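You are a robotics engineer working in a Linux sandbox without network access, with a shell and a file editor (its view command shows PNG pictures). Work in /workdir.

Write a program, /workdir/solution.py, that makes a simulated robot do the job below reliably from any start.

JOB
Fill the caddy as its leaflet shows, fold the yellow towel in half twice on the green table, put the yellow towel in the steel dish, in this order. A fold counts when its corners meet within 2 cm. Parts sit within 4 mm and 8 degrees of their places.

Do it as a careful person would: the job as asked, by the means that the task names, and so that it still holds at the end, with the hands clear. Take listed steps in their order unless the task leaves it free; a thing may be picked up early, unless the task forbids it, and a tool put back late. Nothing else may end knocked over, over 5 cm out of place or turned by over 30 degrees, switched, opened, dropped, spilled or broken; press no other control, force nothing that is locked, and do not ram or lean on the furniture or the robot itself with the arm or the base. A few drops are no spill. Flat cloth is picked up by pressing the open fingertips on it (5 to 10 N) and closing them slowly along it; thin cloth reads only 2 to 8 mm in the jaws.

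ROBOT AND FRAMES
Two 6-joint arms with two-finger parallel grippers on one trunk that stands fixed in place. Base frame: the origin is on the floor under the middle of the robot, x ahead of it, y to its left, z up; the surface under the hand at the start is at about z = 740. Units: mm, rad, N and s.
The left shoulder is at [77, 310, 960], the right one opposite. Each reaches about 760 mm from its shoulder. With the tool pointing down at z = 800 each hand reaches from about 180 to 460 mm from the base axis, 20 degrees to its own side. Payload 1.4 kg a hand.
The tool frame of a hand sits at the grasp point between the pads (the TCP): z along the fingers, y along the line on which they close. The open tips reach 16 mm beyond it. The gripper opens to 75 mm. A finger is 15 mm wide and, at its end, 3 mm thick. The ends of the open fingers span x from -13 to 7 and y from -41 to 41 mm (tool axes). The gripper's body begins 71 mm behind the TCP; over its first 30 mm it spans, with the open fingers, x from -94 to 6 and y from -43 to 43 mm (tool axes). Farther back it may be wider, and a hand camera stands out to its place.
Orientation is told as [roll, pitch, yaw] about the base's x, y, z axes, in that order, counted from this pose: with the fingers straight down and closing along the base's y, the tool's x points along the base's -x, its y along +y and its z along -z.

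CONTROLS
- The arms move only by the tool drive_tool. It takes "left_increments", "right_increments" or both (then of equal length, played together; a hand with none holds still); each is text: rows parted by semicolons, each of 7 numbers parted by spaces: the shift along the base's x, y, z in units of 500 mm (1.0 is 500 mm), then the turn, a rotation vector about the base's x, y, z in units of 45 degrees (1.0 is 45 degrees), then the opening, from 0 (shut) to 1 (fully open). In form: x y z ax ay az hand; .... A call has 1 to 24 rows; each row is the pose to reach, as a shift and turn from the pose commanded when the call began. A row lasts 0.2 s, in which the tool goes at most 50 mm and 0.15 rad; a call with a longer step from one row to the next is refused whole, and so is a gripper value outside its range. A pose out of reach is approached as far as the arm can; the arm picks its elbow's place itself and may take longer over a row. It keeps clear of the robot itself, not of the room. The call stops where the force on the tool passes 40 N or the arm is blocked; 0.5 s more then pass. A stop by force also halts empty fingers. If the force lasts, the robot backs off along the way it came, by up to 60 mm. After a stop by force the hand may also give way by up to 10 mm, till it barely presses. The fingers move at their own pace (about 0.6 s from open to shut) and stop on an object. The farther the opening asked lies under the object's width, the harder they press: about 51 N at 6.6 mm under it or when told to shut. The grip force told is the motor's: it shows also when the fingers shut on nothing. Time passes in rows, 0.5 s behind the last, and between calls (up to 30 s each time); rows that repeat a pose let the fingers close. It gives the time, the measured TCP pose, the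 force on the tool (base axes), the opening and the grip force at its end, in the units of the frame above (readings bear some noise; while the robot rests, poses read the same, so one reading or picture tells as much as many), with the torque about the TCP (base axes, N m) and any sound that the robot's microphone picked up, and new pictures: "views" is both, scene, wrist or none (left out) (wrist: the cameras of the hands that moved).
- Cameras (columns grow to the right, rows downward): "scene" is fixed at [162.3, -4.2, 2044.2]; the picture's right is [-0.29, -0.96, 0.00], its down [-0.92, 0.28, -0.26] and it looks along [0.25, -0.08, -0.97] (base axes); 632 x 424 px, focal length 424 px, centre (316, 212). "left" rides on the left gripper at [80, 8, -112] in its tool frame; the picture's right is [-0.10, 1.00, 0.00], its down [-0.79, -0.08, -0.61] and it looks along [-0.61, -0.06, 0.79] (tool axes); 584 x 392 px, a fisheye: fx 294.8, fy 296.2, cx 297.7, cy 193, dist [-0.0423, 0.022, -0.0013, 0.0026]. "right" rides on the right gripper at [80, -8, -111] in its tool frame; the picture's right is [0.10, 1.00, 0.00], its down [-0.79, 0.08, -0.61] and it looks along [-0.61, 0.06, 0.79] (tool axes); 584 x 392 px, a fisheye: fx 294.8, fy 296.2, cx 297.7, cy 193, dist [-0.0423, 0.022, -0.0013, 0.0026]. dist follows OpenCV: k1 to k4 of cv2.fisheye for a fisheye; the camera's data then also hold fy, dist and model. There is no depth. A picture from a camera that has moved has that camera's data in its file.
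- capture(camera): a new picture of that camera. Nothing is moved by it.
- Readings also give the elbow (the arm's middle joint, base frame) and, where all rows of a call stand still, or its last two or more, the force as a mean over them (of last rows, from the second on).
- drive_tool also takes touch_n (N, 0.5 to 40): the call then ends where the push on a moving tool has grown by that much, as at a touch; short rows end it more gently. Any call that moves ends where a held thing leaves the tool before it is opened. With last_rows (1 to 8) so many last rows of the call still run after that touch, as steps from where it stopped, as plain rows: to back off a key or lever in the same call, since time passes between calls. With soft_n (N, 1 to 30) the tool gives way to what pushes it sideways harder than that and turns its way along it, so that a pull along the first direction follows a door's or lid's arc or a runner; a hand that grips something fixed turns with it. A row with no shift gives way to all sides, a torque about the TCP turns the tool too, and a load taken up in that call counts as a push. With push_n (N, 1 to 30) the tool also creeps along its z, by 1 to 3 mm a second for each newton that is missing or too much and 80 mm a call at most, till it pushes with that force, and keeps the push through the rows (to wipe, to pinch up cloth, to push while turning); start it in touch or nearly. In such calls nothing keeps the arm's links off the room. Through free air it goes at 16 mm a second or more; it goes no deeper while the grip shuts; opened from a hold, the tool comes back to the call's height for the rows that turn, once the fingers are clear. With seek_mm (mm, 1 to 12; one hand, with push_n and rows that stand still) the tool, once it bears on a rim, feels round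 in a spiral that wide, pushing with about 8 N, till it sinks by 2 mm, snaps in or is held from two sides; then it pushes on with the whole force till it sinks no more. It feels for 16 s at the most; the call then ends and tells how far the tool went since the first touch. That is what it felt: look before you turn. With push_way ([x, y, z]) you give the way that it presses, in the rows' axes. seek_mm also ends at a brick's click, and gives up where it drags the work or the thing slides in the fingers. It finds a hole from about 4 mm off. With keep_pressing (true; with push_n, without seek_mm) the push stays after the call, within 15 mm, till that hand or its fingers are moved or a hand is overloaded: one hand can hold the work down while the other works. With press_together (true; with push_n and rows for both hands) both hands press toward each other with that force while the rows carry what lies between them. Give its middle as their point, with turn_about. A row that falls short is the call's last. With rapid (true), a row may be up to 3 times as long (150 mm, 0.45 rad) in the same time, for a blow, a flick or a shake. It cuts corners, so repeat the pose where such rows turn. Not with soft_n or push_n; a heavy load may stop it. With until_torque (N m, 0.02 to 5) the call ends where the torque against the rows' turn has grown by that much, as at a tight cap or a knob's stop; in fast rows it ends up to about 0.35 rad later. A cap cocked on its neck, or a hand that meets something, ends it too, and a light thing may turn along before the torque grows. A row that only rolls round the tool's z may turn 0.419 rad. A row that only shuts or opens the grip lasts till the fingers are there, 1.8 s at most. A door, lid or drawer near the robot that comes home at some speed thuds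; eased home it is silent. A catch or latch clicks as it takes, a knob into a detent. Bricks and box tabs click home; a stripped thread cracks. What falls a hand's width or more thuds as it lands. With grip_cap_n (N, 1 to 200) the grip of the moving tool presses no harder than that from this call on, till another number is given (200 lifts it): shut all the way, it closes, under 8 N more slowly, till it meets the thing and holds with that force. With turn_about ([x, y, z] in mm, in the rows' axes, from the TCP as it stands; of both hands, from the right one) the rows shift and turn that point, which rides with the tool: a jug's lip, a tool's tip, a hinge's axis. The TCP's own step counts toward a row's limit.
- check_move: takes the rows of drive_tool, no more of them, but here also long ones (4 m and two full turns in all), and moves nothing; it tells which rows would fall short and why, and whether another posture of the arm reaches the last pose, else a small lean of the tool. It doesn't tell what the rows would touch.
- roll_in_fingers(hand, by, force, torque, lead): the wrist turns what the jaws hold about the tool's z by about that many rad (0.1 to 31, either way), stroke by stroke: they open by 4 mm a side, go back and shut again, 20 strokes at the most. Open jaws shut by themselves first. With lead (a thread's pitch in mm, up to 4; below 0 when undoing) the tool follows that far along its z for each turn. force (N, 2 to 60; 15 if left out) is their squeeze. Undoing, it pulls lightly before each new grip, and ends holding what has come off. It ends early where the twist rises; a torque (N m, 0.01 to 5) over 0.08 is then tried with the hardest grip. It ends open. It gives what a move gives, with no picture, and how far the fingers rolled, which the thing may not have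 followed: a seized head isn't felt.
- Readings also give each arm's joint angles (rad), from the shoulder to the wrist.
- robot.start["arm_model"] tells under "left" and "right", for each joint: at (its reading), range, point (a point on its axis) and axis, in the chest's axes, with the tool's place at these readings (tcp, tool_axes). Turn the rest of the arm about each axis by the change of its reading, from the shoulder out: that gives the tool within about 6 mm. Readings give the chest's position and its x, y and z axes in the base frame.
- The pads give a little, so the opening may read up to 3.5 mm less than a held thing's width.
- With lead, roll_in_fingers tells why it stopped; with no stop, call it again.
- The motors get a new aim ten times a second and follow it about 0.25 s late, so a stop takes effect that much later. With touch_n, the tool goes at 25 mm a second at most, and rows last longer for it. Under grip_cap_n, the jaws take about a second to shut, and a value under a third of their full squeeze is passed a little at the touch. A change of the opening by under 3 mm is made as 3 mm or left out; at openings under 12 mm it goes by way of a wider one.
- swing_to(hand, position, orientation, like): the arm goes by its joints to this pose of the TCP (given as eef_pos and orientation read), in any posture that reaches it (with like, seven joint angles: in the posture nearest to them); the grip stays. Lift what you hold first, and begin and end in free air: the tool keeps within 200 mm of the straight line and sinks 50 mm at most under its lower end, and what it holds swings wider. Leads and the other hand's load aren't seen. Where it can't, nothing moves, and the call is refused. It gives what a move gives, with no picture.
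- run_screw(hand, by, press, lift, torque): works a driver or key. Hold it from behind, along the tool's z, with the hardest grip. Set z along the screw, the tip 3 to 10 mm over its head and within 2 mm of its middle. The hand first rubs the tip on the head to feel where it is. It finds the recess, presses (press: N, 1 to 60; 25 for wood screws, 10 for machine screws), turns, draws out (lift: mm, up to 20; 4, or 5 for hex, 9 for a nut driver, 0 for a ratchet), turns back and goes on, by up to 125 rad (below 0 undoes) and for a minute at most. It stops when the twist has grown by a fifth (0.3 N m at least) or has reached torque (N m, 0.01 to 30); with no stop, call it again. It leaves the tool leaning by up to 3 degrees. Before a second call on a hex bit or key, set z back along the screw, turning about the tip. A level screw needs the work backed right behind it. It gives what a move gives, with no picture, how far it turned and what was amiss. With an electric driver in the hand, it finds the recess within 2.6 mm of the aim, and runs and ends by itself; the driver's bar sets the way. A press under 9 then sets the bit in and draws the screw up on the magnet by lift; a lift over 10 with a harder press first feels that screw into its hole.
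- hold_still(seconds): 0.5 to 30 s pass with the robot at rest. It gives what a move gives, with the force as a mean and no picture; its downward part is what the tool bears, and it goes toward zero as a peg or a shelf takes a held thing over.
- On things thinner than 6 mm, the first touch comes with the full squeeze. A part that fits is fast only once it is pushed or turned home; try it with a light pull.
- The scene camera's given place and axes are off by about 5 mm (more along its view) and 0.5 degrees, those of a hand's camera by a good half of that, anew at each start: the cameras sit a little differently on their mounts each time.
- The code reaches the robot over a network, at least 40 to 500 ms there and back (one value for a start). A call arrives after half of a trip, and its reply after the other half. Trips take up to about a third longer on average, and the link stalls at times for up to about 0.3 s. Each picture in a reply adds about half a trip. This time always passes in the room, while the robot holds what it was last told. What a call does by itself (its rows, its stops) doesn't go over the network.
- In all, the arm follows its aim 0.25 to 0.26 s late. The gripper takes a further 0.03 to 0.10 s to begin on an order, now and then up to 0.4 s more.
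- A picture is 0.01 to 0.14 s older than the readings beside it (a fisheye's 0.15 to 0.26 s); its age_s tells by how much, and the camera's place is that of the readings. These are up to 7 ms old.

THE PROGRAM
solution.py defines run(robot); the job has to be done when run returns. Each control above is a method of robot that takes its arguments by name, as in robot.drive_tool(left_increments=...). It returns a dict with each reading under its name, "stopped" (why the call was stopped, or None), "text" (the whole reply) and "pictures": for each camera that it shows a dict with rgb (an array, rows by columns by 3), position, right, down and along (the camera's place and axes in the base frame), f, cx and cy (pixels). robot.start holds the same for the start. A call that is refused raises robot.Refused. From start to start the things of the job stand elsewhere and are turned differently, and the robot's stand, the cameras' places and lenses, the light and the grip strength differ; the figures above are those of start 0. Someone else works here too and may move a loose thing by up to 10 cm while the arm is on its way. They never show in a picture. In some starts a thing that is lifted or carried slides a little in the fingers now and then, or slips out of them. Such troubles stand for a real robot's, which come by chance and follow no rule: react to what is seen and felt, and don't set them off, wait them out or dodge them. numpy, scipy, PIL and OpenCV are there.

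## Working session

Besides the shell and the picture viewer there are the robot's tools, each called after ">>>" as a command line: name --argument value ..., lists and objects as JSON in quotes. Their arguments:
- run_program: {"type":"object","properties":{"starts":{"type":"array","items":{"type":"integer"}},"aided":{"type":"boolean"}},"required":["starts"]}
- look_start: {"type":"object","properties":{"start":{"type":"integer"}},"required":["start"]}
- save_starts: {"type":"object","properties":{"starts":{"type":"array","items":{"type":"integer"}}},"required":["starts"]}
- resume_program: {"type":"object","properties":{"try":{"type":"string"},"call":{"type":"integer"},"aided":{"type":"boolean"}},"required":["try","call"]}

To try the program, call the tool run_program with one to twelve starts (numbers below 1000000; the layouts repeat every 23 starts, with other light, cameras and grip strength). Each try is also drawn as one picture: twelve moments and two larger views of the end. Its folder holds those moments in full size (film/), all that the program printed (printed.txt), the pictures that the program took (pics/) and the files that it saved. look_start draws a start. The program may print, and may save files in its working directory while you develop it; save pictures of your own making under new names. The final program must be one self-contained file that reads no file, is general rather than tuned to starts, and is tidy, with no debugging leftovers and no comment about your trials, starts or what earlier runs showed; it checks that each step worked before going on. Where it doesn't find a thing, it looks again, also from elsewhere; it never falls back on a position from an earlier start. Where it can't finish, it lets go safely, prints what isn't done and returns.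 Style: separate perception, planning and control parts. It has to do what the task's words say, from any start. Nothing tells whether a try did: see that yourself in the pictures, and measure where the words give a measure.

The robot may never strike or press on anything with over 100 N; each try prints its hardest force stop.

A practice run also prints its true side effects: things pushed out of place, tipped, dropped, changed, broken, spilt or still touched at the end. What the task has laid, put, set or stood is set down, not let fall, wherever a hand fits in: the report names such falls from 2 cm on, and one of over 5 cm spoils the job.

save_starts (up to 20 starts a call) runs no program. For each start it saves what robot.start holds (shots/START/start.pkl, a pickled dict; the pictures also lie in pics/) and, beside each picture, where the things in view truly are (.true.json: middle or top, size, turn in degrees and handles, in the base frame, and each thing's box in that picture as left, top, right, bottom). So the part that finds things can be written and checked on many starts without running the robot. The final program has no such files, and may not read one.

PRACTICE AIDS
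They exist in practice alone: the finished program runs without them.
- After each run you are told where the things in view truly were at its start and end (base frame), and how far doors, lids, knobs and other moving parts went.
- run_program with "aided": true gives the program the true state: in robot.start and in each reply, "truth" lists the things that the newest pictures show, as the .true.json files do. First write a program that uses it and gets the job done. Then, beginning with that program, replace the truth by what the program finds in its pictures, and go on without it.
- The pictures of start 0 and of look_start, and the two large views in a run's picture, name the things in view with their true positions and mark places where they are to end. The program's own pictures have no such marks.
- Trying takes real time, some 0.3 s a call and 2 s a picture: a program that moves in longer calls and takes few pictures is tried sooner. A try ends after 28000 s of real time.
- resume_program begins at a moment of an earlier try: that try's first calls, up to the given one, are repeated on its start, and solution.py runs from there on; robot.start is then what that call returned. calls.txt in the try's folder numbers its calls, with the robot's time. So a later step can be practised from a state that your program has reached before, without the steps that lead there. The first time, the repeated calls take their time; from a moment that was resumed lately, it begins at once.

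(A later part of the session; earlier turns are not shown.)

```bash
cd /workdir; cat src/d_scene.py src/e_space.py src/e_transfer.py
```

```text
from d_towel import *  # build: drop

# ======================================================================================
# Perception: the scene as a whole
# ======================================================================================
HOLE_DEPTH = 20.0
# Where each part belongs, in the leaflet's order: its hole, and its foot's height above that hole's floor.
SEATS = {"bowl": ("bowl", 0.0), "soap": ("bowl", 3.0), "lid": ("bowl", 37.0), "wax": ("wax", 0.0),
         "oil": ("oil", 0.0), "talc": ("talc", 0.0), "flask": ("flask", 0.0), "brush": ("brush", 0.0)}


def seat_in_caddy(name):
    hole, rise = SEATS[name]
    return Pose((*CADDY_HOLES[hole][:2], rise - HOLE_DEPTH), np.eye(3))


class Scene:
    """Where the things are, kept up to date from the views."""

    def __init__(self, calibration):
        self.calibration = calibration
        self.things = {}
        self.seated = {}
        self.lost = set()

    @property
    def empty_holes(self):
        return [name for name in CADDY_HOLES if name not in self.seated]

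    def seat(self, name):
        return self.calibration.caddy @ seat_in_caddy(name)

    def hidden(self, *but, held=()):
        return hidden_by([thing for name, thing in self.things.items() if name not in but] + list(held))

    def follow_caddy(self):
        caddy = self.calibration.caddy
        half_height = (CADDY_TOP - TABLE_Z) / 2
        self.things["caddy"] = Block.box(caddy.shifted(-half_height * UP), (*CADDY_HALF, half_height))
        for name, place in self.seated.items():
            self.things[name] = Solid(SHAPES[name], caddy @ place)

    def align(self, view, held=()):
        """Place the view exactly, by the caddy and the table's edges. Tells whether the caddy was where it is thought to be."""
        found = self.calibration.absorb(view, self.empty_holes, self.hidden("caddy", held=held))
        if self.calibration.has_caddy:
            self.follow_caddy()
        return found

    def find_caddy(self, views):
        """Search the views for the caddy, and confirm it by its edges."""
        grid = Grid((50.0, -750.0), (800.0, 750.0), 4.0)
        for view in views:
            score, place = search_caddy(view, grid, np.arange(0.0, 2 * math.pi, 0.1), self.empty_holes)
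            if score > 0.35:
                self.calibration.set_caddy(place)
                self.follow_caddy()
                if self.align(view):
                    return True
        self.calibration.has_caddy = False
        return False

    def free_feet(self, views, middle=None, reach=None):
        """Places on the table that the views show as not bare and that no large thing takes up."""
        points = table_grid(self.calibration, 5.0).points(TABLE_Z).reshape(-1, 3)
        keep = top_view(views, points, "table") < 0.62
        keep &= np.any([np.isfinite(view.colours(points)[:, 0]) for view in views], axis=0)
        for name in {"caddy", "dish", "leaflet"} & set(self.things):
            keep &= self.things[name].distance(points + 5.0 * UP) > 3.0
        return points[keep if middle is None else keep & (np.linalg.norm(points - middle, axis=1) < reach)]

    def find_part(self, name, views, feet):
        """Search these places for a loose part; tells whether it was found."""
        for _ in range(3):
            score, foot = search_part(views, SHAPES[name], feet) if len(feet) else (0.0, None)
            if score < 0.3:
                break
            near = sorted(views, key=lambda view: -part_evidence(view, SHAPES[name], foot[None])[1][0])[:3]
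            part, share = fit_part(near, Solid.standing(SHAPES[name], foot), on_level(4.0), self.hidden(name, "towel"))
            if share > 0.45:
                self.things[name] = part
                self.lost.discard(name)
                return True
            feet = feet[np.linalg.norm(feet - foot, axis=1) > 15.0]
        self.lost.add(name)
        return False

    def take_in(self, views, in_hand=()):
        """Find everything anew in views of the whole table."""
        self.things = {}
        for view in views:
            self.calibration.place(view)
        if not self.find_caddy(views):
            return
        for view in views:
            self.align(view)
        if not self.calibration.has_table:
            self.calibration.set_table(search_table(views))
            for view in views + views:
                self.align(view)
        for name, search in (("dish", search_dish), ("leaflet", search_leaflet)):
            thing = search(views, self.calibration)
            self.things.update({name: thing} if thing else {})
        feet = self.free_feet(views)
        for name in SEATS:
            if name not in self.seated and name not in in_hand:
                self.find_part(name, views, feet)
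        towel = TowelMap(self.calibration.table.p, TABLE_HALF[1], 4.0)
        for view in views:
            towel.add(view)
        if towel.area:
            self.things["towel"] = Heap(towel)

    def check_parts(self, view, held=()):
        """See whether the loose parts that the view should show are still there, and follow those that are not."""
        for name in [name for name in SEATS if name in self.things and name not in self.seated]:
            part = self.things[name]
            axis = part.pose.to_world(np.outer((0.1, 0.5, 0.9), part.shape.height * UP))
            agreement, weight = part_evidence(view, part.shape, part.pose.p[None])
            if weight[0] < 0.45 or self.hidden(name, held=held)(view.camera.pose.p, axis).any():
                continue
            fitted, share = fit_part([view], part, on_level(3.0), self.hidden(name, held=held))
            if share > 0.45:
                self.things[name] = fitted
            elif agreement[0] < 0.25:
                self.find_part(name, [view], self.free_feet([view], part.pose.p, 130.0))
from d_scene import *  # build: drop

# ======================================================================================
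# Planning: free space, routes and viewpoints
# ======================================================================================
FULL_OPENING = 75.0
TIP_REACH = 19.0
ROW_STEP, ROW_TURN = 45.0, 0.13


def other(side):
    return SIDES[1 - SIDES.index(side)]


def straight(start, end, step=ROW_STEP, turn=ROW_TURN):
    """Poses along a straight line, at most `step` mm and `turn` rad apart."""
    twist = start.twist_to(end)
    count = max(1, math.ceil(max(np.linalg.norm(twist[:3]) / step, np.linalg.norm(twist[3:]) / turn) - 1e-6))
    return [start.nudged(twist * (k + 1) / count) for k in range(count)]


@functools.lru_cache(maxsize=None)
def hand_balls(side, opening):
    """The hand as balls (x, y, z, radius) in its tool frame."""
    balls = []
    for sign in (1.0, -1.0):
        for z in (TIP_REACH - 2, 8.0, 0.0, -8.0, -16.0, -24.0, -32.0, -42.0, -54.0):
            thick, far = finger_thickness(z), finger_far_edge(z)
            for share in np.linspace(0.0, 1.0, 2 + int((6.0 - far) / 12)):
                x = 5.0 + share * (far - 4.0)
                balls.append((x, sign * (opening / 2 + 1.0 + thick * (1.0 - 0.6 * share) - 2.0), z, 2.0))
                balls.append((x, sign * (opening / 2 + 2.0), z, 2.0))
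    balls += [(x, y, -72.0, 13.0) for x in np.linspace(-88, -5, 6) for y in np.linspace(-38, 38, 6)]
    balls += [(-44.0, 0.0, z, 33.0) for z in (-105.0, -135.0, -165.0)]
    across = 8.0 if side == "left" else -8.0
    balls += [(x, across, -122.0, 7.0) for x in np.linspace(-5, 65, 6)] + [(88.0, across, -121.0, 22.0)]
    return np.array(balls)


def tip_pose(point, axes):
    """The hand with these axes whose fingertips reach down to `point`."""
    tips = axes @ np.array([0.0, 0.0, TIP_REACH])
    lowest = tips[2] - 6.5 * abs(axes[2, 0])
    return Pose(np.asarray(point, float) - (tips[0], tips[1], lowest), axes)


class Space:
    """What the arms must keep clear of, and ways for them that do."""

    def __init__(self, scene):
        self.scene, self.calibration = scene, scene.calibration
        self.kinematics = {side: errors.kinematics for side, errors in self.calibration.errors.items()}
        shoulder = Shape((0, 0), (60, 0, "black"), (60, 290, "black"), (0, 290, "black"))
        self.body = [Block.box(Pose((-40.0, 0.0, 640.0), np.eye(3)), (105.0, 480.0, 350.0))]
        self.body += [Solid.standing(shoulder, self.kinematics[side].base) for side in SIDES]
        self.arms = {}

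    def reaches(self, side, pose, least=0.04):
        kinematics = self.kinematics[side]
        margin = kinematics.margin(pose)
        if margin < least - 0.1 or margin > least + 0.25:
            return margin > least
        return kinematics.margin(self.calibration.reading_for(side, pose)) > least

    def balls(self, side, pose, opening, load=None):
        """The hand, what it holds (balls in the tool frame), the wrist and the forearm as balls."""
        hand = hand_balls(side, round(opening))
        hand = hand if load is None else np.vstack([hand, load])
        kinematics = self.kinematics[side]
        joints = kinematics.chain(kinematics.inverse(pose)[0])[1]
        links = [joints[3] + share * (joints[2] - joints[3]) for share in np.linspace(0.0, 0.8, 5)]
        links += [joints[4], (joints[3] + joints[4]) / 2]
        return np.vstack([np.column_stack([pose.to_world(hand[:, :3]), hand[:, 3]]),
                          np.column_stack([links, np.full(len(links), 38.0)])])

    def note_arm(self, side, pose, opening):
        balls = self.balls(side, pose, opening)
        self.arms[side] = balls

    @staticmethod
    def gap(first, second):
        """The least distance between two sets of balls."""
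        return float(np.min(distance.cdist(first[:, :3], second[:, :3]) - first[:, 3:] - second[:, 3]))

    def clearance(self, side, pose, opening, load=None, ignore=()):
        """The least distance from the arm to the things, the robot's body and (unless ignored) the other arm."""
        balls = self.balls(side, pose, opening, load)
        things = self.body + [thing for name, thing in self.scene.things.items() if name not in ignore]
        gaps = [thing.gap(balls) for thing in things]
        bulky = balls[balls[:, 3] > 5.0]
        gaps.append(np.min(bulky[:, 2] - bulky[:, 3]) - TABLE_Z)
        if other(side) in self.arms and "arm" not in ignore:
            gaps.append(self.gap(balls, self.arms[other(side)]) - 10.0)
        return float(min(gaps))

    def lifted(self, side, pose, z):
        """The pose at another height, drawn back toward the shoulder as far as reach demands."""
        back = -heading(self.kinematics[side].azimuth(pose.p))
        for retreat in np.arange(0.0, 200.0, 12.0):
            trial = Pose(at_height(pose.p + retreat * back, z), pose.R)
            if self.reaches(side, trial):
                return trial
        return None

    def sweep(self, side, start, end):
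        """Poses on the way that the joints take from one pose to another, with the height kept even."""
        kinematics = self.kinematics[side]
        first, last = kinematics.inverse(start)[0], kinematics.inverse(end)[0]
        count = max(len(straight(start, end)), math.ceil(np.abs(last - first)[0] * 550 / ROW_STEP),
                    math.ceil(np.abs(last - first)[3:].max() / ROW_TURN * 0.8))
        poses = []
        for share in np.arange(1, count) / count:
            pose = kinematics.forward(first + share * (last - first))
            level = Pose(at_height(pose.p, start.p[2] + share * (end.p[2] - start.p[2])), pose.R)
            poses.append(level if kinematics.margin(level) > 0.12 else pose)
        return poses + [end]

    def route(self, side, start, goal, opening, load=None, ignore=(), margin=18.0):
        """True poses that lead from start to goal, as low as the things between them allow; None if none do."""
        ends = [self.clearance(side, pose, opening, load, ignore) for pose in (start, goal)]
        best = (-np.inf, None)
        low, high = sorted((start.p[2], goal.p[2]))
        for z in [None] + [z for z in np.arange(low + 30.0, max(high, 1000.0) + 31.0, 35.0)]:
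            first, last = (pose if z is None or pose.p[2] >= z else self.lifted(side, pose, z)
                           for pose in (start, goal))
            if first is None or last is None:
                continue
            way = (straight(start, first) if first is not start else []) + self.sweep(side, first, last)
            way += straight(last, goal) if last is not goal else []
            slack = np.inf
            for before, after in zip([start] + way, way):
                for pose in (before.toward(after, 0.5), after):
                    need = min(margin, *(end - 1.0 + 0.15 * np.linalg.norm((pose.p - place.p)[:2])
                                         for end, place in zip(ends, (start, goal))))
                    slack = min(slack, self.clearance(side, pose, opening, load, ignore) - need)
                if slack < best[0]:
                    break
            if slack > best[0] and all(self.reaches(side, pose, 0.0) for pose in way):
                best = (slack, way)
            if best[0] >= 0.0:
                break
        return best[1] if best[0] > -0.5 * margin else None

    def viewpoint(self, side, points, heights, near=None, avoid=(), turns=(0.0, 0.5, -0.5, 1.1, -1.1, 1.6, -1.6)):
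        """The hand pose whose camera shows most of the points, seen steeply; None if there is none."""
        mount, kinematics = self.calibration.mounts[side], self.kinematics[side]
        middle = points.mean(axis=0)
        azimuth = kinematics.azimuth(middle)
        trials = []
        for turn, tilt, height, aim in itertools.product(turns, (-0.15, 0.0, 0.2, 0.4, 0.6, 0.8), heights,
                                                         (0.15, 0.3, 0.45)):
            axes = rot_z(azimuth) @ rot((0.0, -tilt, 0.0)) @ rot_z(turn) @ FINGERS_DOWN
            sight = axes @ np.array([-math.sin(aim), 0.0, math.cos(aim)])
            eye = middle + sight * height / sight[2]
            pose = Pose(eye - axes @ mount.p, axes)
            if sight[2] > -0.4 or kinematics.margin(pose) < 0.0:
                continue
            local = (points - eye) @ axes
            ahead, across = np.arctan2(-local[:, 0], local[:, 2]), np.arctan2(local[:, 1], local[:, 2])
            shown = (ahead > 0.05) & (ahead < 0.52) & (np.abs(across) < 0.8)
            steep = (eye - points)[:, 2] / np.linalg.norm(eye - points, axis=1)
            score = np.mean(shown * steep) - 0.02 * abs(turn) - 0.05 * abs(aim - 0.3)
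            score -= 0.0 if near is None else 1e-4 * np.linalg.norm(pose.p - near.p)
            score -= sum(0.5 for seen in avoid if np.linalg.norm(seen - eye) < 70.0)
            trials.append((score, pose))
        for score, pose in sorted(trials, key=lambda trial: -trial[0]):
            if self.reaches(side, pose) and self.clearance(side, pose, FULL_OPENING) > 25.0:
                return pose
        return None
from e_space import *  # build: drop

# ======================================================================================
# Planning: taking a part from one place to another
# ======================================================================================
# Heights above a part's foot: of the fingertips, and of the middle of the stretch that the pads hold.
GRIPS = {"bowl": (25.0, 34.0), "soap": (16.0, 21.0), "lid": (13.5, 19.5), "wax": (34.0, 44.0),
         "oil": (27.0, 37.0), "talc": (45.0, 57.0), "flask": (38.0, 50.0), "brush": (64.0, 77.0)}
TILTS = (0.1, 0.25, 0.4, 0.55, 0.7, 0.85)
TURNS = np.radians([0, 15, -15, 30, -30, 45, -45, 60, -60, 75, -75, 90, -90, 105, -105])


def grip_width(name):
    return 2 * SHAPES[name].radius_at(GRIPS[name][1])


def grip_pose(name, foot, yaw, tilt):
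    """The hand that holds the upright part with its foot at this point."""
    tips, middle = GRIPS[name]
    hand = tip_pose(np.asarray(foot) + tips * UP, hand_axes(yaw, tilt))
    z = np.arange(FINGER_TIP, -15.0, -0.5)
    pad = hand.to_world(np.stack([np.maximum((6.5 + finger_far_edge(z)) / 2, -5.0), 0 * z, z], axis=1))
    centre = pad[np.argmin(np.abs(pad[:, 2] - foot[2] - middle))]
    return hand.shifted(at_height(foot - centre, 0.0))


class Stop:
    """Where a hand takes or leaves a part: its pose, the pose above it, its opening, and how good that is."""

    def __init__(self, pose, above, opening, merit):
        self.pose, self.above, self.opening, self.merit = pose, above, opening, merit


class Transfer:
    def __init__(self, side, pick, place, merit):
        self.side, self.pick, self.place, self.merit = side, pick, place, merit


class TransferPlanner:
    """Chooses the hand, its tilt and its turns at both ends so that the part stays upright and nothing is touched."""

    def __init__(self, space):
        self.space, self.scene = space, space.scene

    def stop(self, side, name, pose, play, ignore):
        """The stop at this pose with the fingers `play` mm clear of the part, or None if the hand does not fit in."""
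        space, shape = self.space, SHAPES[name]
        if not space.reaches(side, pose, 0.1):
            return None
        above = space.lifted(side, pose, pose.p[2] + shape.height - GRIPS[name][0] + 12.0)
        if above is None or np.linalg.norm((above.p - pose.p)[:2]) > 1.0:
            return None
        opening = min(FULL_OPENING, grip_width(name) + 2 * play)
        room = min(space.clearance(side, place, opening, ignore=(name, "arm", "towel", *ignore))
                   for place in (pose, pose.toward(above, 0.5), above))
        if room < 3.0:
            return None
        towel = self.scene.things.get("towel")
        soft = 0.0 if towel is None else min(0.0, towel.gap(space.balls(side, pose, opening)))
        turn = abs(space.kinematics[side].inverse(pose)[0][5])
        reach = min(space.kinematics[side].margin(above), 0.4)
        return Stop(pose, above, opening, min(room, 11.0) + 0.2 * soft - 1.2 * turn + 5.0 * reach)

    def best_stop(self, side, name, poses, play, ignore):
        stops = [self.stop(side, name, pose, play, ignore) for pose in poses]
        return max(filter(None, stops), key=lambda stop: stop.merit, default=None)

    def pick(self, side, name, tilt):
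        foot = self.scene.things[name].pose.p
        yaws = self.space.kinematics[side].azimuth(foot) + TURNS
        for play in (8.0, 5.0):
            stop = self.best_stop(side, name, [grip_pose(name, foot, yaw, tilt) for yaw in yaws], play, ())
            if stop is not None:
                stop.merit += 0.5 * play
                return stop
        return None

    def place(self, side, name, foot, grip):
        """The best stop that leaves the part, held at `grip` in the tool frame, upright with its foot at this point."""
        hand = Pose(foot, np.eye(3)) @ grip.inverse()
        first = self.space.kinematics[side].azimuth(foot) - bearing(np.cross(hand.R[:, 1], UP))
        poses = [Pose(foot, rot_z(first + turn)) @ grip.inverse() for turn in TURNS]
        return self.best_stop(side, name, poses, 3.0, ("caddy", "bowl") if name in ("soap", "lid") else ("caddy",))

    def transfer(self, name, foot):
        """The best way to bring the part from where it stands to this point; None if there is none."""
        transfers = []
        for side, tilt in itertools.product(SIDES, TILTS):
            pick = self.pick(side, name, tilt)
            place = pick and self.place(side, name, foot, pick.pose.inverse() @ self.scene.things[name].pose)
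            if place:
                transfers.append(Transfer(side, pick, place, pick.merit + place.merit - 6.0 * tilt))
        return max(transfers, key=lambda transfer: transfer.merit, default=None)
```

```bash
cd /workdir; cat src/f_rig.py src/g_moves.py src/h_caddy.py w/sol_caddy.py src/dev.py
```

```text
from e_transfer import *  # build: drop

# ======================================================================================
# Control: the arms, moved in true poses
# ======================================================================================
MOST_ROWS = 24
JOINT_STIFFNESS = 1000.0 * np.array([80.0, 80.0, 80.0, 10.0, 10.0, 10.0])


class Arm:
    """One arm's latest readings and the pose that it was last told to take."""

    def __init__(self, side, start):
        self.side = side
        self.kinematics = Kinematics(start["arm_model"][side], np.array(start["chest position"], float))
        self.take(start)
        self.aim, self.opening = self.read, FULL_OPENING
        self.nominal_mount = self.read.inverse() @ Camera(start["pictures"][side]).pose

    def take(self, reply):
        def reading(name):
            return np.array(reply[f"{self.side}_{name}"], float)

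        turn = Rotation.from_euler("xyz", reading("orientation")).as_matrix()
        self.read = Pose(reading("eef_pos"), turn @ FINGERS_DOWN)
        self.q = reading("joint angles")[list(Kinematics.MOVING)]
        self.force = reading("mean force" if f"{self.side}_mean force" in reply else "wrist_force")
        self.width = float(reading("grip_width"))

    def give(self, pose, force, point):
        """How far the command must lie beyond `pose` for the hand to exert `force` at `point`."""
        q = self.kinematics.inverse(pose)[0]
        tool, points, axes = self.kinematics.chain(q)
        torques = np.cross(axes, point - points) @ force
        return tool.twist_to(self.kinematics.forward(q + torques / JOINT_STIFFNESS))


class Rig:
    """Drives the robot: turns true poses into rows, follows the commands and takes pictures."""

    def __init__(self, robot):
        self.robot = robot
        self.arms = {side: Arm(side, robot.start) for side in SIDES}
        self.kinematics = {side: arm.kinematics for side, arm in self.arms.items()}
        self.calibration = Calibration(self.kinematics)
        self.reply = robot.start
        for side, arm in self.arms.items():
            view = View(side, robot.start["pictures"][side], arm.read, arm.q, arm.width)
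            self.calibration.mounts[side] = measure_mount([view], arm.nominal_mount)

    def hand(self, side):
        """Where the hand truly is."""
        return self.calibration.true_tool(side, self.arms[side].read, self.arms[side].q)

    def drive(self, paths, openings=None, **options):
        """Play commanded poses (and openings in mm) row by row; tells whether all rows ran."""
        openings = openings or {}
        count = max(len(rows) for rows in (*paths.values(), *openings.values()))
        for first in range(0, count, MOST_ROWS):
            arguments = {}
            for side in {*paths, *openings}:
                arm = self.arms[side]
                path, widths = paths.get(side, [arm.aim]), openings.get(side, [arm.opening])
                rows = []
                for k in range(first, min(count, first + MOST_ROWS)):
                    pose, width = path[min(k, len(path) - 1)], widths[min(k, len(widths) - 1)]
                    twist = arm.aim.twist_to(pose)
                    numbers = [*twist[:3] / 500, *twist[3:] / (math.pi / 4), np.clip(width / FULL_OPENING, 0, 1)]
                    rows.append(" ".join(f"{number:.5f}" for number in numbers))
                arguments[f"{side}_increments"] = "; ".join(rows)
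                arm.aim, arm.opening = pose, width
            self.take(self.robot.drive_tool(views="none", **arguments, **options))
            cut_short = self.reply["stopped"] is not None or "out of reach" in self.reply["text"]
            if cut_short or "push_n" in options:
                for side in paths:
                    self.arms[side].aim = self.arms[side].read
            if cut_short:
                return False
        return True

    def take(self, reply):
        self.reply = reply
        for arm in self.arms.values():
            arm.take(reply)

    def follow(self, ways, step=45.0, turn=0.13, rest=1, openings=None, **options):
        """Move the hands through true poses on straight lines; all hands pass their n-th pose together."""
        paths = {side: [] for side in ways}
        for k in range(max(len(way) for way in ways.values())):
            legs = {}
            for side, way in ways.items():
                start = paths[side][-1] if paths[side] else self.arms[side].aim
                legs[side] = (start, self.calibration.reading_for(side, way[min(k, len(way) - 1)]))
            count = max(len(straight(start, end, step, turn)) for start, end in legs.values())
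            for side, (start, end) in legs.items():
                paths[side] += [start.toward(end, (n + 1) / count) for n in range(count)]
        return self.drive({side: path + path[-1:] * rest for side, path in paths.items()}, openings, **options)

    def move(self, side, *way, opening=None, **options):
        return self.follow({side: way}, openings=None if opening is None else {side: [opening]}, **options)

    def resync(self, *sides):
        """In free air: take the command to be where the arm has come to rest."""
        for side in sides:
            self.arms[side].aim = self.arms[side].read

    def nudge(self, twists, step=20.0, rest=1, **options):
        """Shift the commands by these twists, whatever they were."""
        paths = {side: straight(self.arms[side].aim, self.arms[side].aim.nudged(twist), step, 0.1)
                 for side, twist in twists.items()}
        return self.drive({side: path + path[-1:] * rest for side, path in paths.items()}, **options)

    def settle(self, goals, tolerance=0.6, rounds=3):
        """Correct the commands until the hands rest at these true poses."""
        for _ in range(rounds):
            misses = {side: self.hand(side).twist_to(goal) for side, goal in goals.items()}
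            misses = {side: miss for side, miss in misses.items()
                      if max(np.linalg.norm(miss[:3]), 60 * np.linalg.norm(miss[3:])) > tolerance}
            if not misses or not self.nudge(misses):
                break

    def grip(self, openings, rows=4, **options):
        """Bring the fingers to these openings (mm) evenly over so many rows."""
        ramps = {side: list(np.linspace(self.arms[side].opening, width, rows + 1)[1:])
                 for side, width in openings.items()}
        return self.drive({}, ramps, **options)

    def picture(self, side):
        """A new view from the resting hand, placed by the arm's model."""
        arm = self.arms[side]
        picture = self.robot.capture(camera=side)["pictures"][side]
        read = Camera(picture).pose @ arm.nominal_mount.inverse()
        view = View(side, picture, read, arm.kinematics.inverse(read)[0], arm.width)
        view.mask_hand(self.calibration.mounts[side])
        self.calibration.place(view)
        return view
from f_rig import *  # build: drop

# Hand poses (x, y, z, yaw, tilt) from which the cameras together see all of the table that the arms reach.
STATIONS = {"left": [(280, 230, 960, -0.15, -0.05), (400, 130, 1000, -0.35, 0.15), (450, 170, 1010, -0.15, 0.45),
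                     (460, 400, 1010, 0.1, 0.35), (330, 450, 970, 0.3, 0.05)],
            "right": [(280, -570, 970, -0.6, 0.05), (400, -520, 1010, -0.3, 0.3), (460, -300, 1010, 0.0, 0.45),
                      (410, -130, 1000, 0.2, 0.2), (260, -110, 960, 0.6, 0.0)]}


class Trouble(Exception):
    """A step did not go as planned; whoever asked for it may look again and retry."""


class Load:
    """A part in a hand, at `grip` in the tool frame."""

    def __init__(self, name, grip):
        self.name, self.shape, self.grip = name, SHAPES[name], grip

    def balls(self):
        balls = self.shape.balls()
        return np.column_stack([self.grip.to_world(balls[:, :3]), balls[:, 3]])

    def solid(self, hand):
        return Solid(self.shape, hand @ self.grip)


class Operator:
    """Planned moves and looks, shared by the steps of the job."""

    def __init__(self, robot):
        self.rig = Rig(robot)
        self.calibration = self.rig.calibration
        self.scene = Scene(self.calibration)
        self.space = Space(self.scene)
        self.loads = {side: None for side in SIDES}

    def note_arms(self):
        for side in SIDES:
            self.space.note_arm(side, self.rig.hand(side), self.rig.arms[side].opening)

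    def go(self, side, goal, opening=None, ignore=(), **options):
        """Take the hand to a true pose through free air."""
        self.note_arms()
        width, load = max(self.rig.arms[side].width, opening or 0.0), self.loads[side]
        way = self.space.route(side, self.rig.hand(side), goal, width, load and load.balls(), ignore)
        if way is None:
            raise Trouble(f"the {side} hand has no free way")
        if not self.rig.move(side, *way, opening=opening, **{"step": 49.5, "turn": 0.148, **options}):
            raise Trouble(f"the {side} hand was stopped on its way")

    def rest_pose(self, side):
        sign = 1.0 if side == "left" else -1.0
        return Pose((260.0, sign * 520.0, 960.0), hand_axes(sign * 0.8, 0.1))

    def park(self, side):
        if np.linalg.norm(self.rig.hand(side).p - self.rest_pose(side).p) > 30.0:
            self.go(side, self.rest_pose(side))

    def look(self, side):
        """A view from the hand, placed exactly; the scene learns from it."""
        view = self.rig.picture(side)
        held = [load.solid(self.rig.hand(hand)) for hand, load in self.loads.items() if load]
        view.shows_caddy = self.scene.align(view, held)
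        self.scene.check_parts(view, held)
        return view

    def view(self, side, points, heights, avoid=()):
        """Move the open hand to where its camera shows the points, and look."""
        self.note_arms()
        pose = self.space.viewpoint(side, np.atleast_2d(points), heights, self.rig.hand(side), avoid)
        if pose is None:
            raise Trouble(f"the {side} hand has no place to look from")
        self.go(side, pose, FULL_OPENING)
        return self.look(side)

    def survey(self, shift=(0.0, 0.0, 0.0)):
        """Look over the whole table with both hands, and find everything anew."""
        views = []
        for side in SIDES if self.scene.things else ():
            self.park(side)
        for stations in zip(*STATIONS.values()):
            goals = {side: Pose(np.add(station[:3], shift), hand_axes(*station[3:]))
                     for side, station in zip(STATIONS, stations)}
            ways = {side: self.space.sweep(side, self.rig.hand(side), goal) for side, goal in goals.items()}
            self.rig.follow(ways, 49.5, 0.148, rest=2)
            views += [self.rig.picture(side) for side in SIDES]
        self.scene.take_in(views, [load.name for load in self.loads.values() if load])
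from g_moves import *  # build: drop

# ======================================================================================
# Control: filling the caddy
# ======================================================================================


def drop_by(depth):
    return np.array([0.0, 0.0, -depth, 0.0, 0.0, 0.0])


class CaddyWork:
    """Puts the parts into the caddy one by one, watching each from the pick to its seat."""

    def __init__(self, operator):
        self.operator, self.rig, self.scene, self.space = operator, operator.rig, operator.scene, operator.space
        self.planner = TransferPlanner(self.space)

    def sight(self, side, name, spread):
        """Look at a part on the table; gives it, and the view."""
        view = self.operator.look(side)
        part, share = fit_part([view], self.scene.things[name], spread, self.scene.hidden(name, "towel"))
        note('sight', name, round(share, 2), part.pose.p, self.scene.things[name].pose.p, view.shows_caddy)
        if share < 0.4:
            self.scene.lost.add(name)
            raise Trouble(f"the {name} is not where it was")
        self.scene.things[name] = part
        return part, view

    def pick(self, side, name, stop):
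        rig, planned = self.rig, self.scene.things[name].pose.p
        self.operator.park(other(side))
        self.operator.go(side, stop.above, stop.opening)
        part, view = self.sight(side, name, on_level(4.0, 1.0, 0.005))
        if np.linalg.norm(part.pose.p - planned) > 10.0:
            raise Trouble(f"the {name} has been moved")
        above, goal = (view.slack @ pose.shifted(part.pose.p - planned) for pose in (stop.above, stop.pose))
        rig.move(side, above, goal, step=20.0)
        rig.settle({side: goal}, 0.8, 2)
        part, view = self.sight(side, name, on_level(2.0, 1.0, 0.005))
        goal = view.slack @ stop.pose.shifted(part.pose.p - planned)
        rig.settle({side: goal}, 0.8, 2)
        rig.grip({side: grip_width(name) + 2.0}, 1)
        rig.grip({side: 0.0}, 3)
        note('gripped', name, rig.arms[side].width, goal.twist_to(rig.hand(side))[:3])
        if abs(rig.arms[side].width - grip_width(name) + 1.5) > 4.0:
            raise Trouble(f"the fingers have missed the {name}")
        grip = rig.hand(side).inverse() @ view.slack @ self.scene.things.pop(name).pose
        self.operator.loads[side] = Load(name, grip)
        self.check_grip(side, self.operator.look(side), 0.3)
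        rig.move(side, above, step=20.0)

    def check_grip(self, side, view, slide=0.7):
        """Measure how the part sits in the fingers."""
        load = self.operator.loads[side]
        for scale in (1.0, 5.0):
            part = load.solid(view.tool)
            lever = np.eye(6)
            lever[:3, 3:] = -skew(part.pose.p - view.tool.to_world((0.0, 0.0, 8.0)))
            axes = np.kron(np.eye(2), np.column_stack([np.cross(view.tool.R[:, 1], UP), view.tool.R[:, 1], UP]))
            spread = np.diag(np.square([1.5 * scale, 1.0, slide * scale, 0.008, 0.02 * scale, 1e-4]))
            fitted, share = fit_part([view], part, lever @ axes @ spread @ axes.T @ lever.T, hidden_by([]),
                                     (4.0 * scale, 2.0 * scale, 4.0, 2.5, 2.0))
            note('  grip', round(share, 2), axes.T @ part.pose.twist_to(fitted.pose) * [1, 1, 1, 57, 57, 57], view.shows_caddy)
            if share > 0.5:
                break
        if share > 0.35:
            load.grip = view.tool.inverse() @ fitted.pose
        return share > 0.35

    def aim(self, side, foot):
        """The hand's pose, turned as it is now, that holds its part upright with the foot at this point."""
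        hand, grip = self.rig.hand(side), self.operator.loads[side].grip
        part = hand @ grip
        return Pose(foot, rot(np.cross(part.R[:, 2], UP)) @ part.R) @ grip.inverse()

    def line_up(self, side, name, height, tolerance):
        """Bring the part's foot over its seat at this height, by sight."""
        for _ in range(4):
            view = self.operator.look(side)
            self.check_grip(side, view)
            goal = self.aim(side, view.slack.to_world(at_height(self.scene.seat(name).p, height)))
            miss = (self.rig.hand(side) @ self.operator.loads[side].grip).p - (goal @ self.operator.loads[side].grip).p
            note('line', name, miss)
            if math.hypot(*miss[:2]) < tolerance and abs(miss[2]) < 2.0:
                break
            self.rig.settle({side: goal}, 0.3, 3)
        return goal

    def put(self, side, name, stop):
        rig, load = self.rig, self.operator.loads[side]
        seat = self.scene.seat(name).p
        mouth = CADDY_TOP if SEATS[name][0] == name else self.scene.seat("bowl").p[2] + SHAPES["bowl"].height
        self.operator.go(side, stop.pose.shifted((mouth + 14.0 - seat[2]) * UP))
        for attempt in range(4):
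            goal = self.line_up(side, name, mouth + 3.0, 0.4)
            rig.nudge({side: drop_by(9.0)}, step=3.0, rest=2)
            foot = (rig.hand(side) @ load.grip).p
            note('enter', name, foot - (goal @ load.grip).p, rig.arms[side].force)
            if foot[2] < mouth - 2.5:
                break
            rig.nudge({side: drop_by(-12.0)})
        depth = foot[2] - seat[2] - (10.0 if name == "soap" else 0.0)
        rig.nudge({side: drop_by(depth + 1.5)}, step=5.0, rest=2)
        note('down', name, (rig.hand(side) @ load.grip).p - seat, rig.arms[side].force)
        rig.grip({side: stop.opening}, 2)
        self.operator.loads[side] = None
        self.scene.seated[name] = seat_in_caddy(name)
        self.scene.follow_caddy()
        rig.move(side, rig.hand(side).shifted(stop.above.p - stop.pose.p + 10 * UP), step=20.0)
        view = self.operator.look(side)
        part, share = fit_part([view], self.scene.things[name], on_level(1.0, 5.0, 0.03), self.scene.hidden(name, "bowl"))
        note('seated', name, round(share, 2), self.scene.seat(name).twist_to(part.pose)[:3])

    def install(self, name):
        transfer = self.planner.transfer(name, self.scene.seat(name).p)
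        note('==', name, transfer.side, round(math.degrees(math.acos(-transfer.pick.pose.R[2, 2]))), self.rig.reply['t'])
        self.pick(transfer.side, name, transfer.pick)
        stop = self.planner.place(transfer.side, name, self.scene.seat(name).p, self.operator.loads[transfer.side].grip)
        self.put(transfer.side, name, stop)
import sys; sys.path.insert(0,'/workdir/src')
from h_caddy import *
import dev,traceback
def run(robot):
    robot=dev.Recorder(robot); op=Operator(robot); op.survey(); work=CaddyWork(op); note('lost',op.scene.lost)
    for name in SEATS:
        for k in range(3):
            try: work.install(name); break
            except Trouble as e:
                note('TROUBLE',e); print(name,e)
                if any(op.loads.values()): return
    for s in SIDES: op.park(s)
"""Development-only helpers (recording)."""
import pickle, cv2, numpy as np, time
class Recorder:
    def __init__(self, robot):
        self._r = robot; self.Refused = robot.Refused; self.start = robot.start; self.n = 0
        self.f = open('log.pkl', 'wb'); self._save('start', {}, robot.start); self.last = robot.start; self.truth = {}
        self._truth(robot.start); REC[0] = self
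    def _truth(self, r):
        t = r.get('truth')
        if t:
            for th in (t['things'] if isinstance(t, dict) else t):
                self.truth[th['name']] = dict(th, call=self.n)
    def _save(self, name, kw, r):
        r = dict(r); r['pictures'] = {c: dict(p, rgb=cv2.imencode('.png', p['rgb'])[1]) for c, p in r.get('pictures', {}).items()}
        pickle.dump((self.n, name, kw, r), self.f); self.f.flush()
    def __getattr__(self, name):
        fn = getattr(self._r, name)
        def call(**kw):
            self.n += 1
            r = fn(**kw); self._save(name, kw, r); self._truth(r); self.last = r
            return r
        return call
def load(path, decode=True):
    out = []
    with open(path, 'rb') as f:
        while True:
            try: n, name, kw, r = pickle.load(f)
            except (EOFError, pickle.UnpicklingError): break
            if decode:
                for p in r['pictures'].values(): p['rgb'] = cv2.imdecode(p['rgb'], 1)
            out.append((n, name, kw, r))
    return out
REC=[None]
def note(*a):
    np.set_printoptions(precision=1,suppress=True,linewidth=170)
    with open('dbg.txt','a') as f: print(REC[0].n if REC[0] else '',*[round(float(x),2) if isinstance(x,(float,np.floating)) else x for x in a],file=f)
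```

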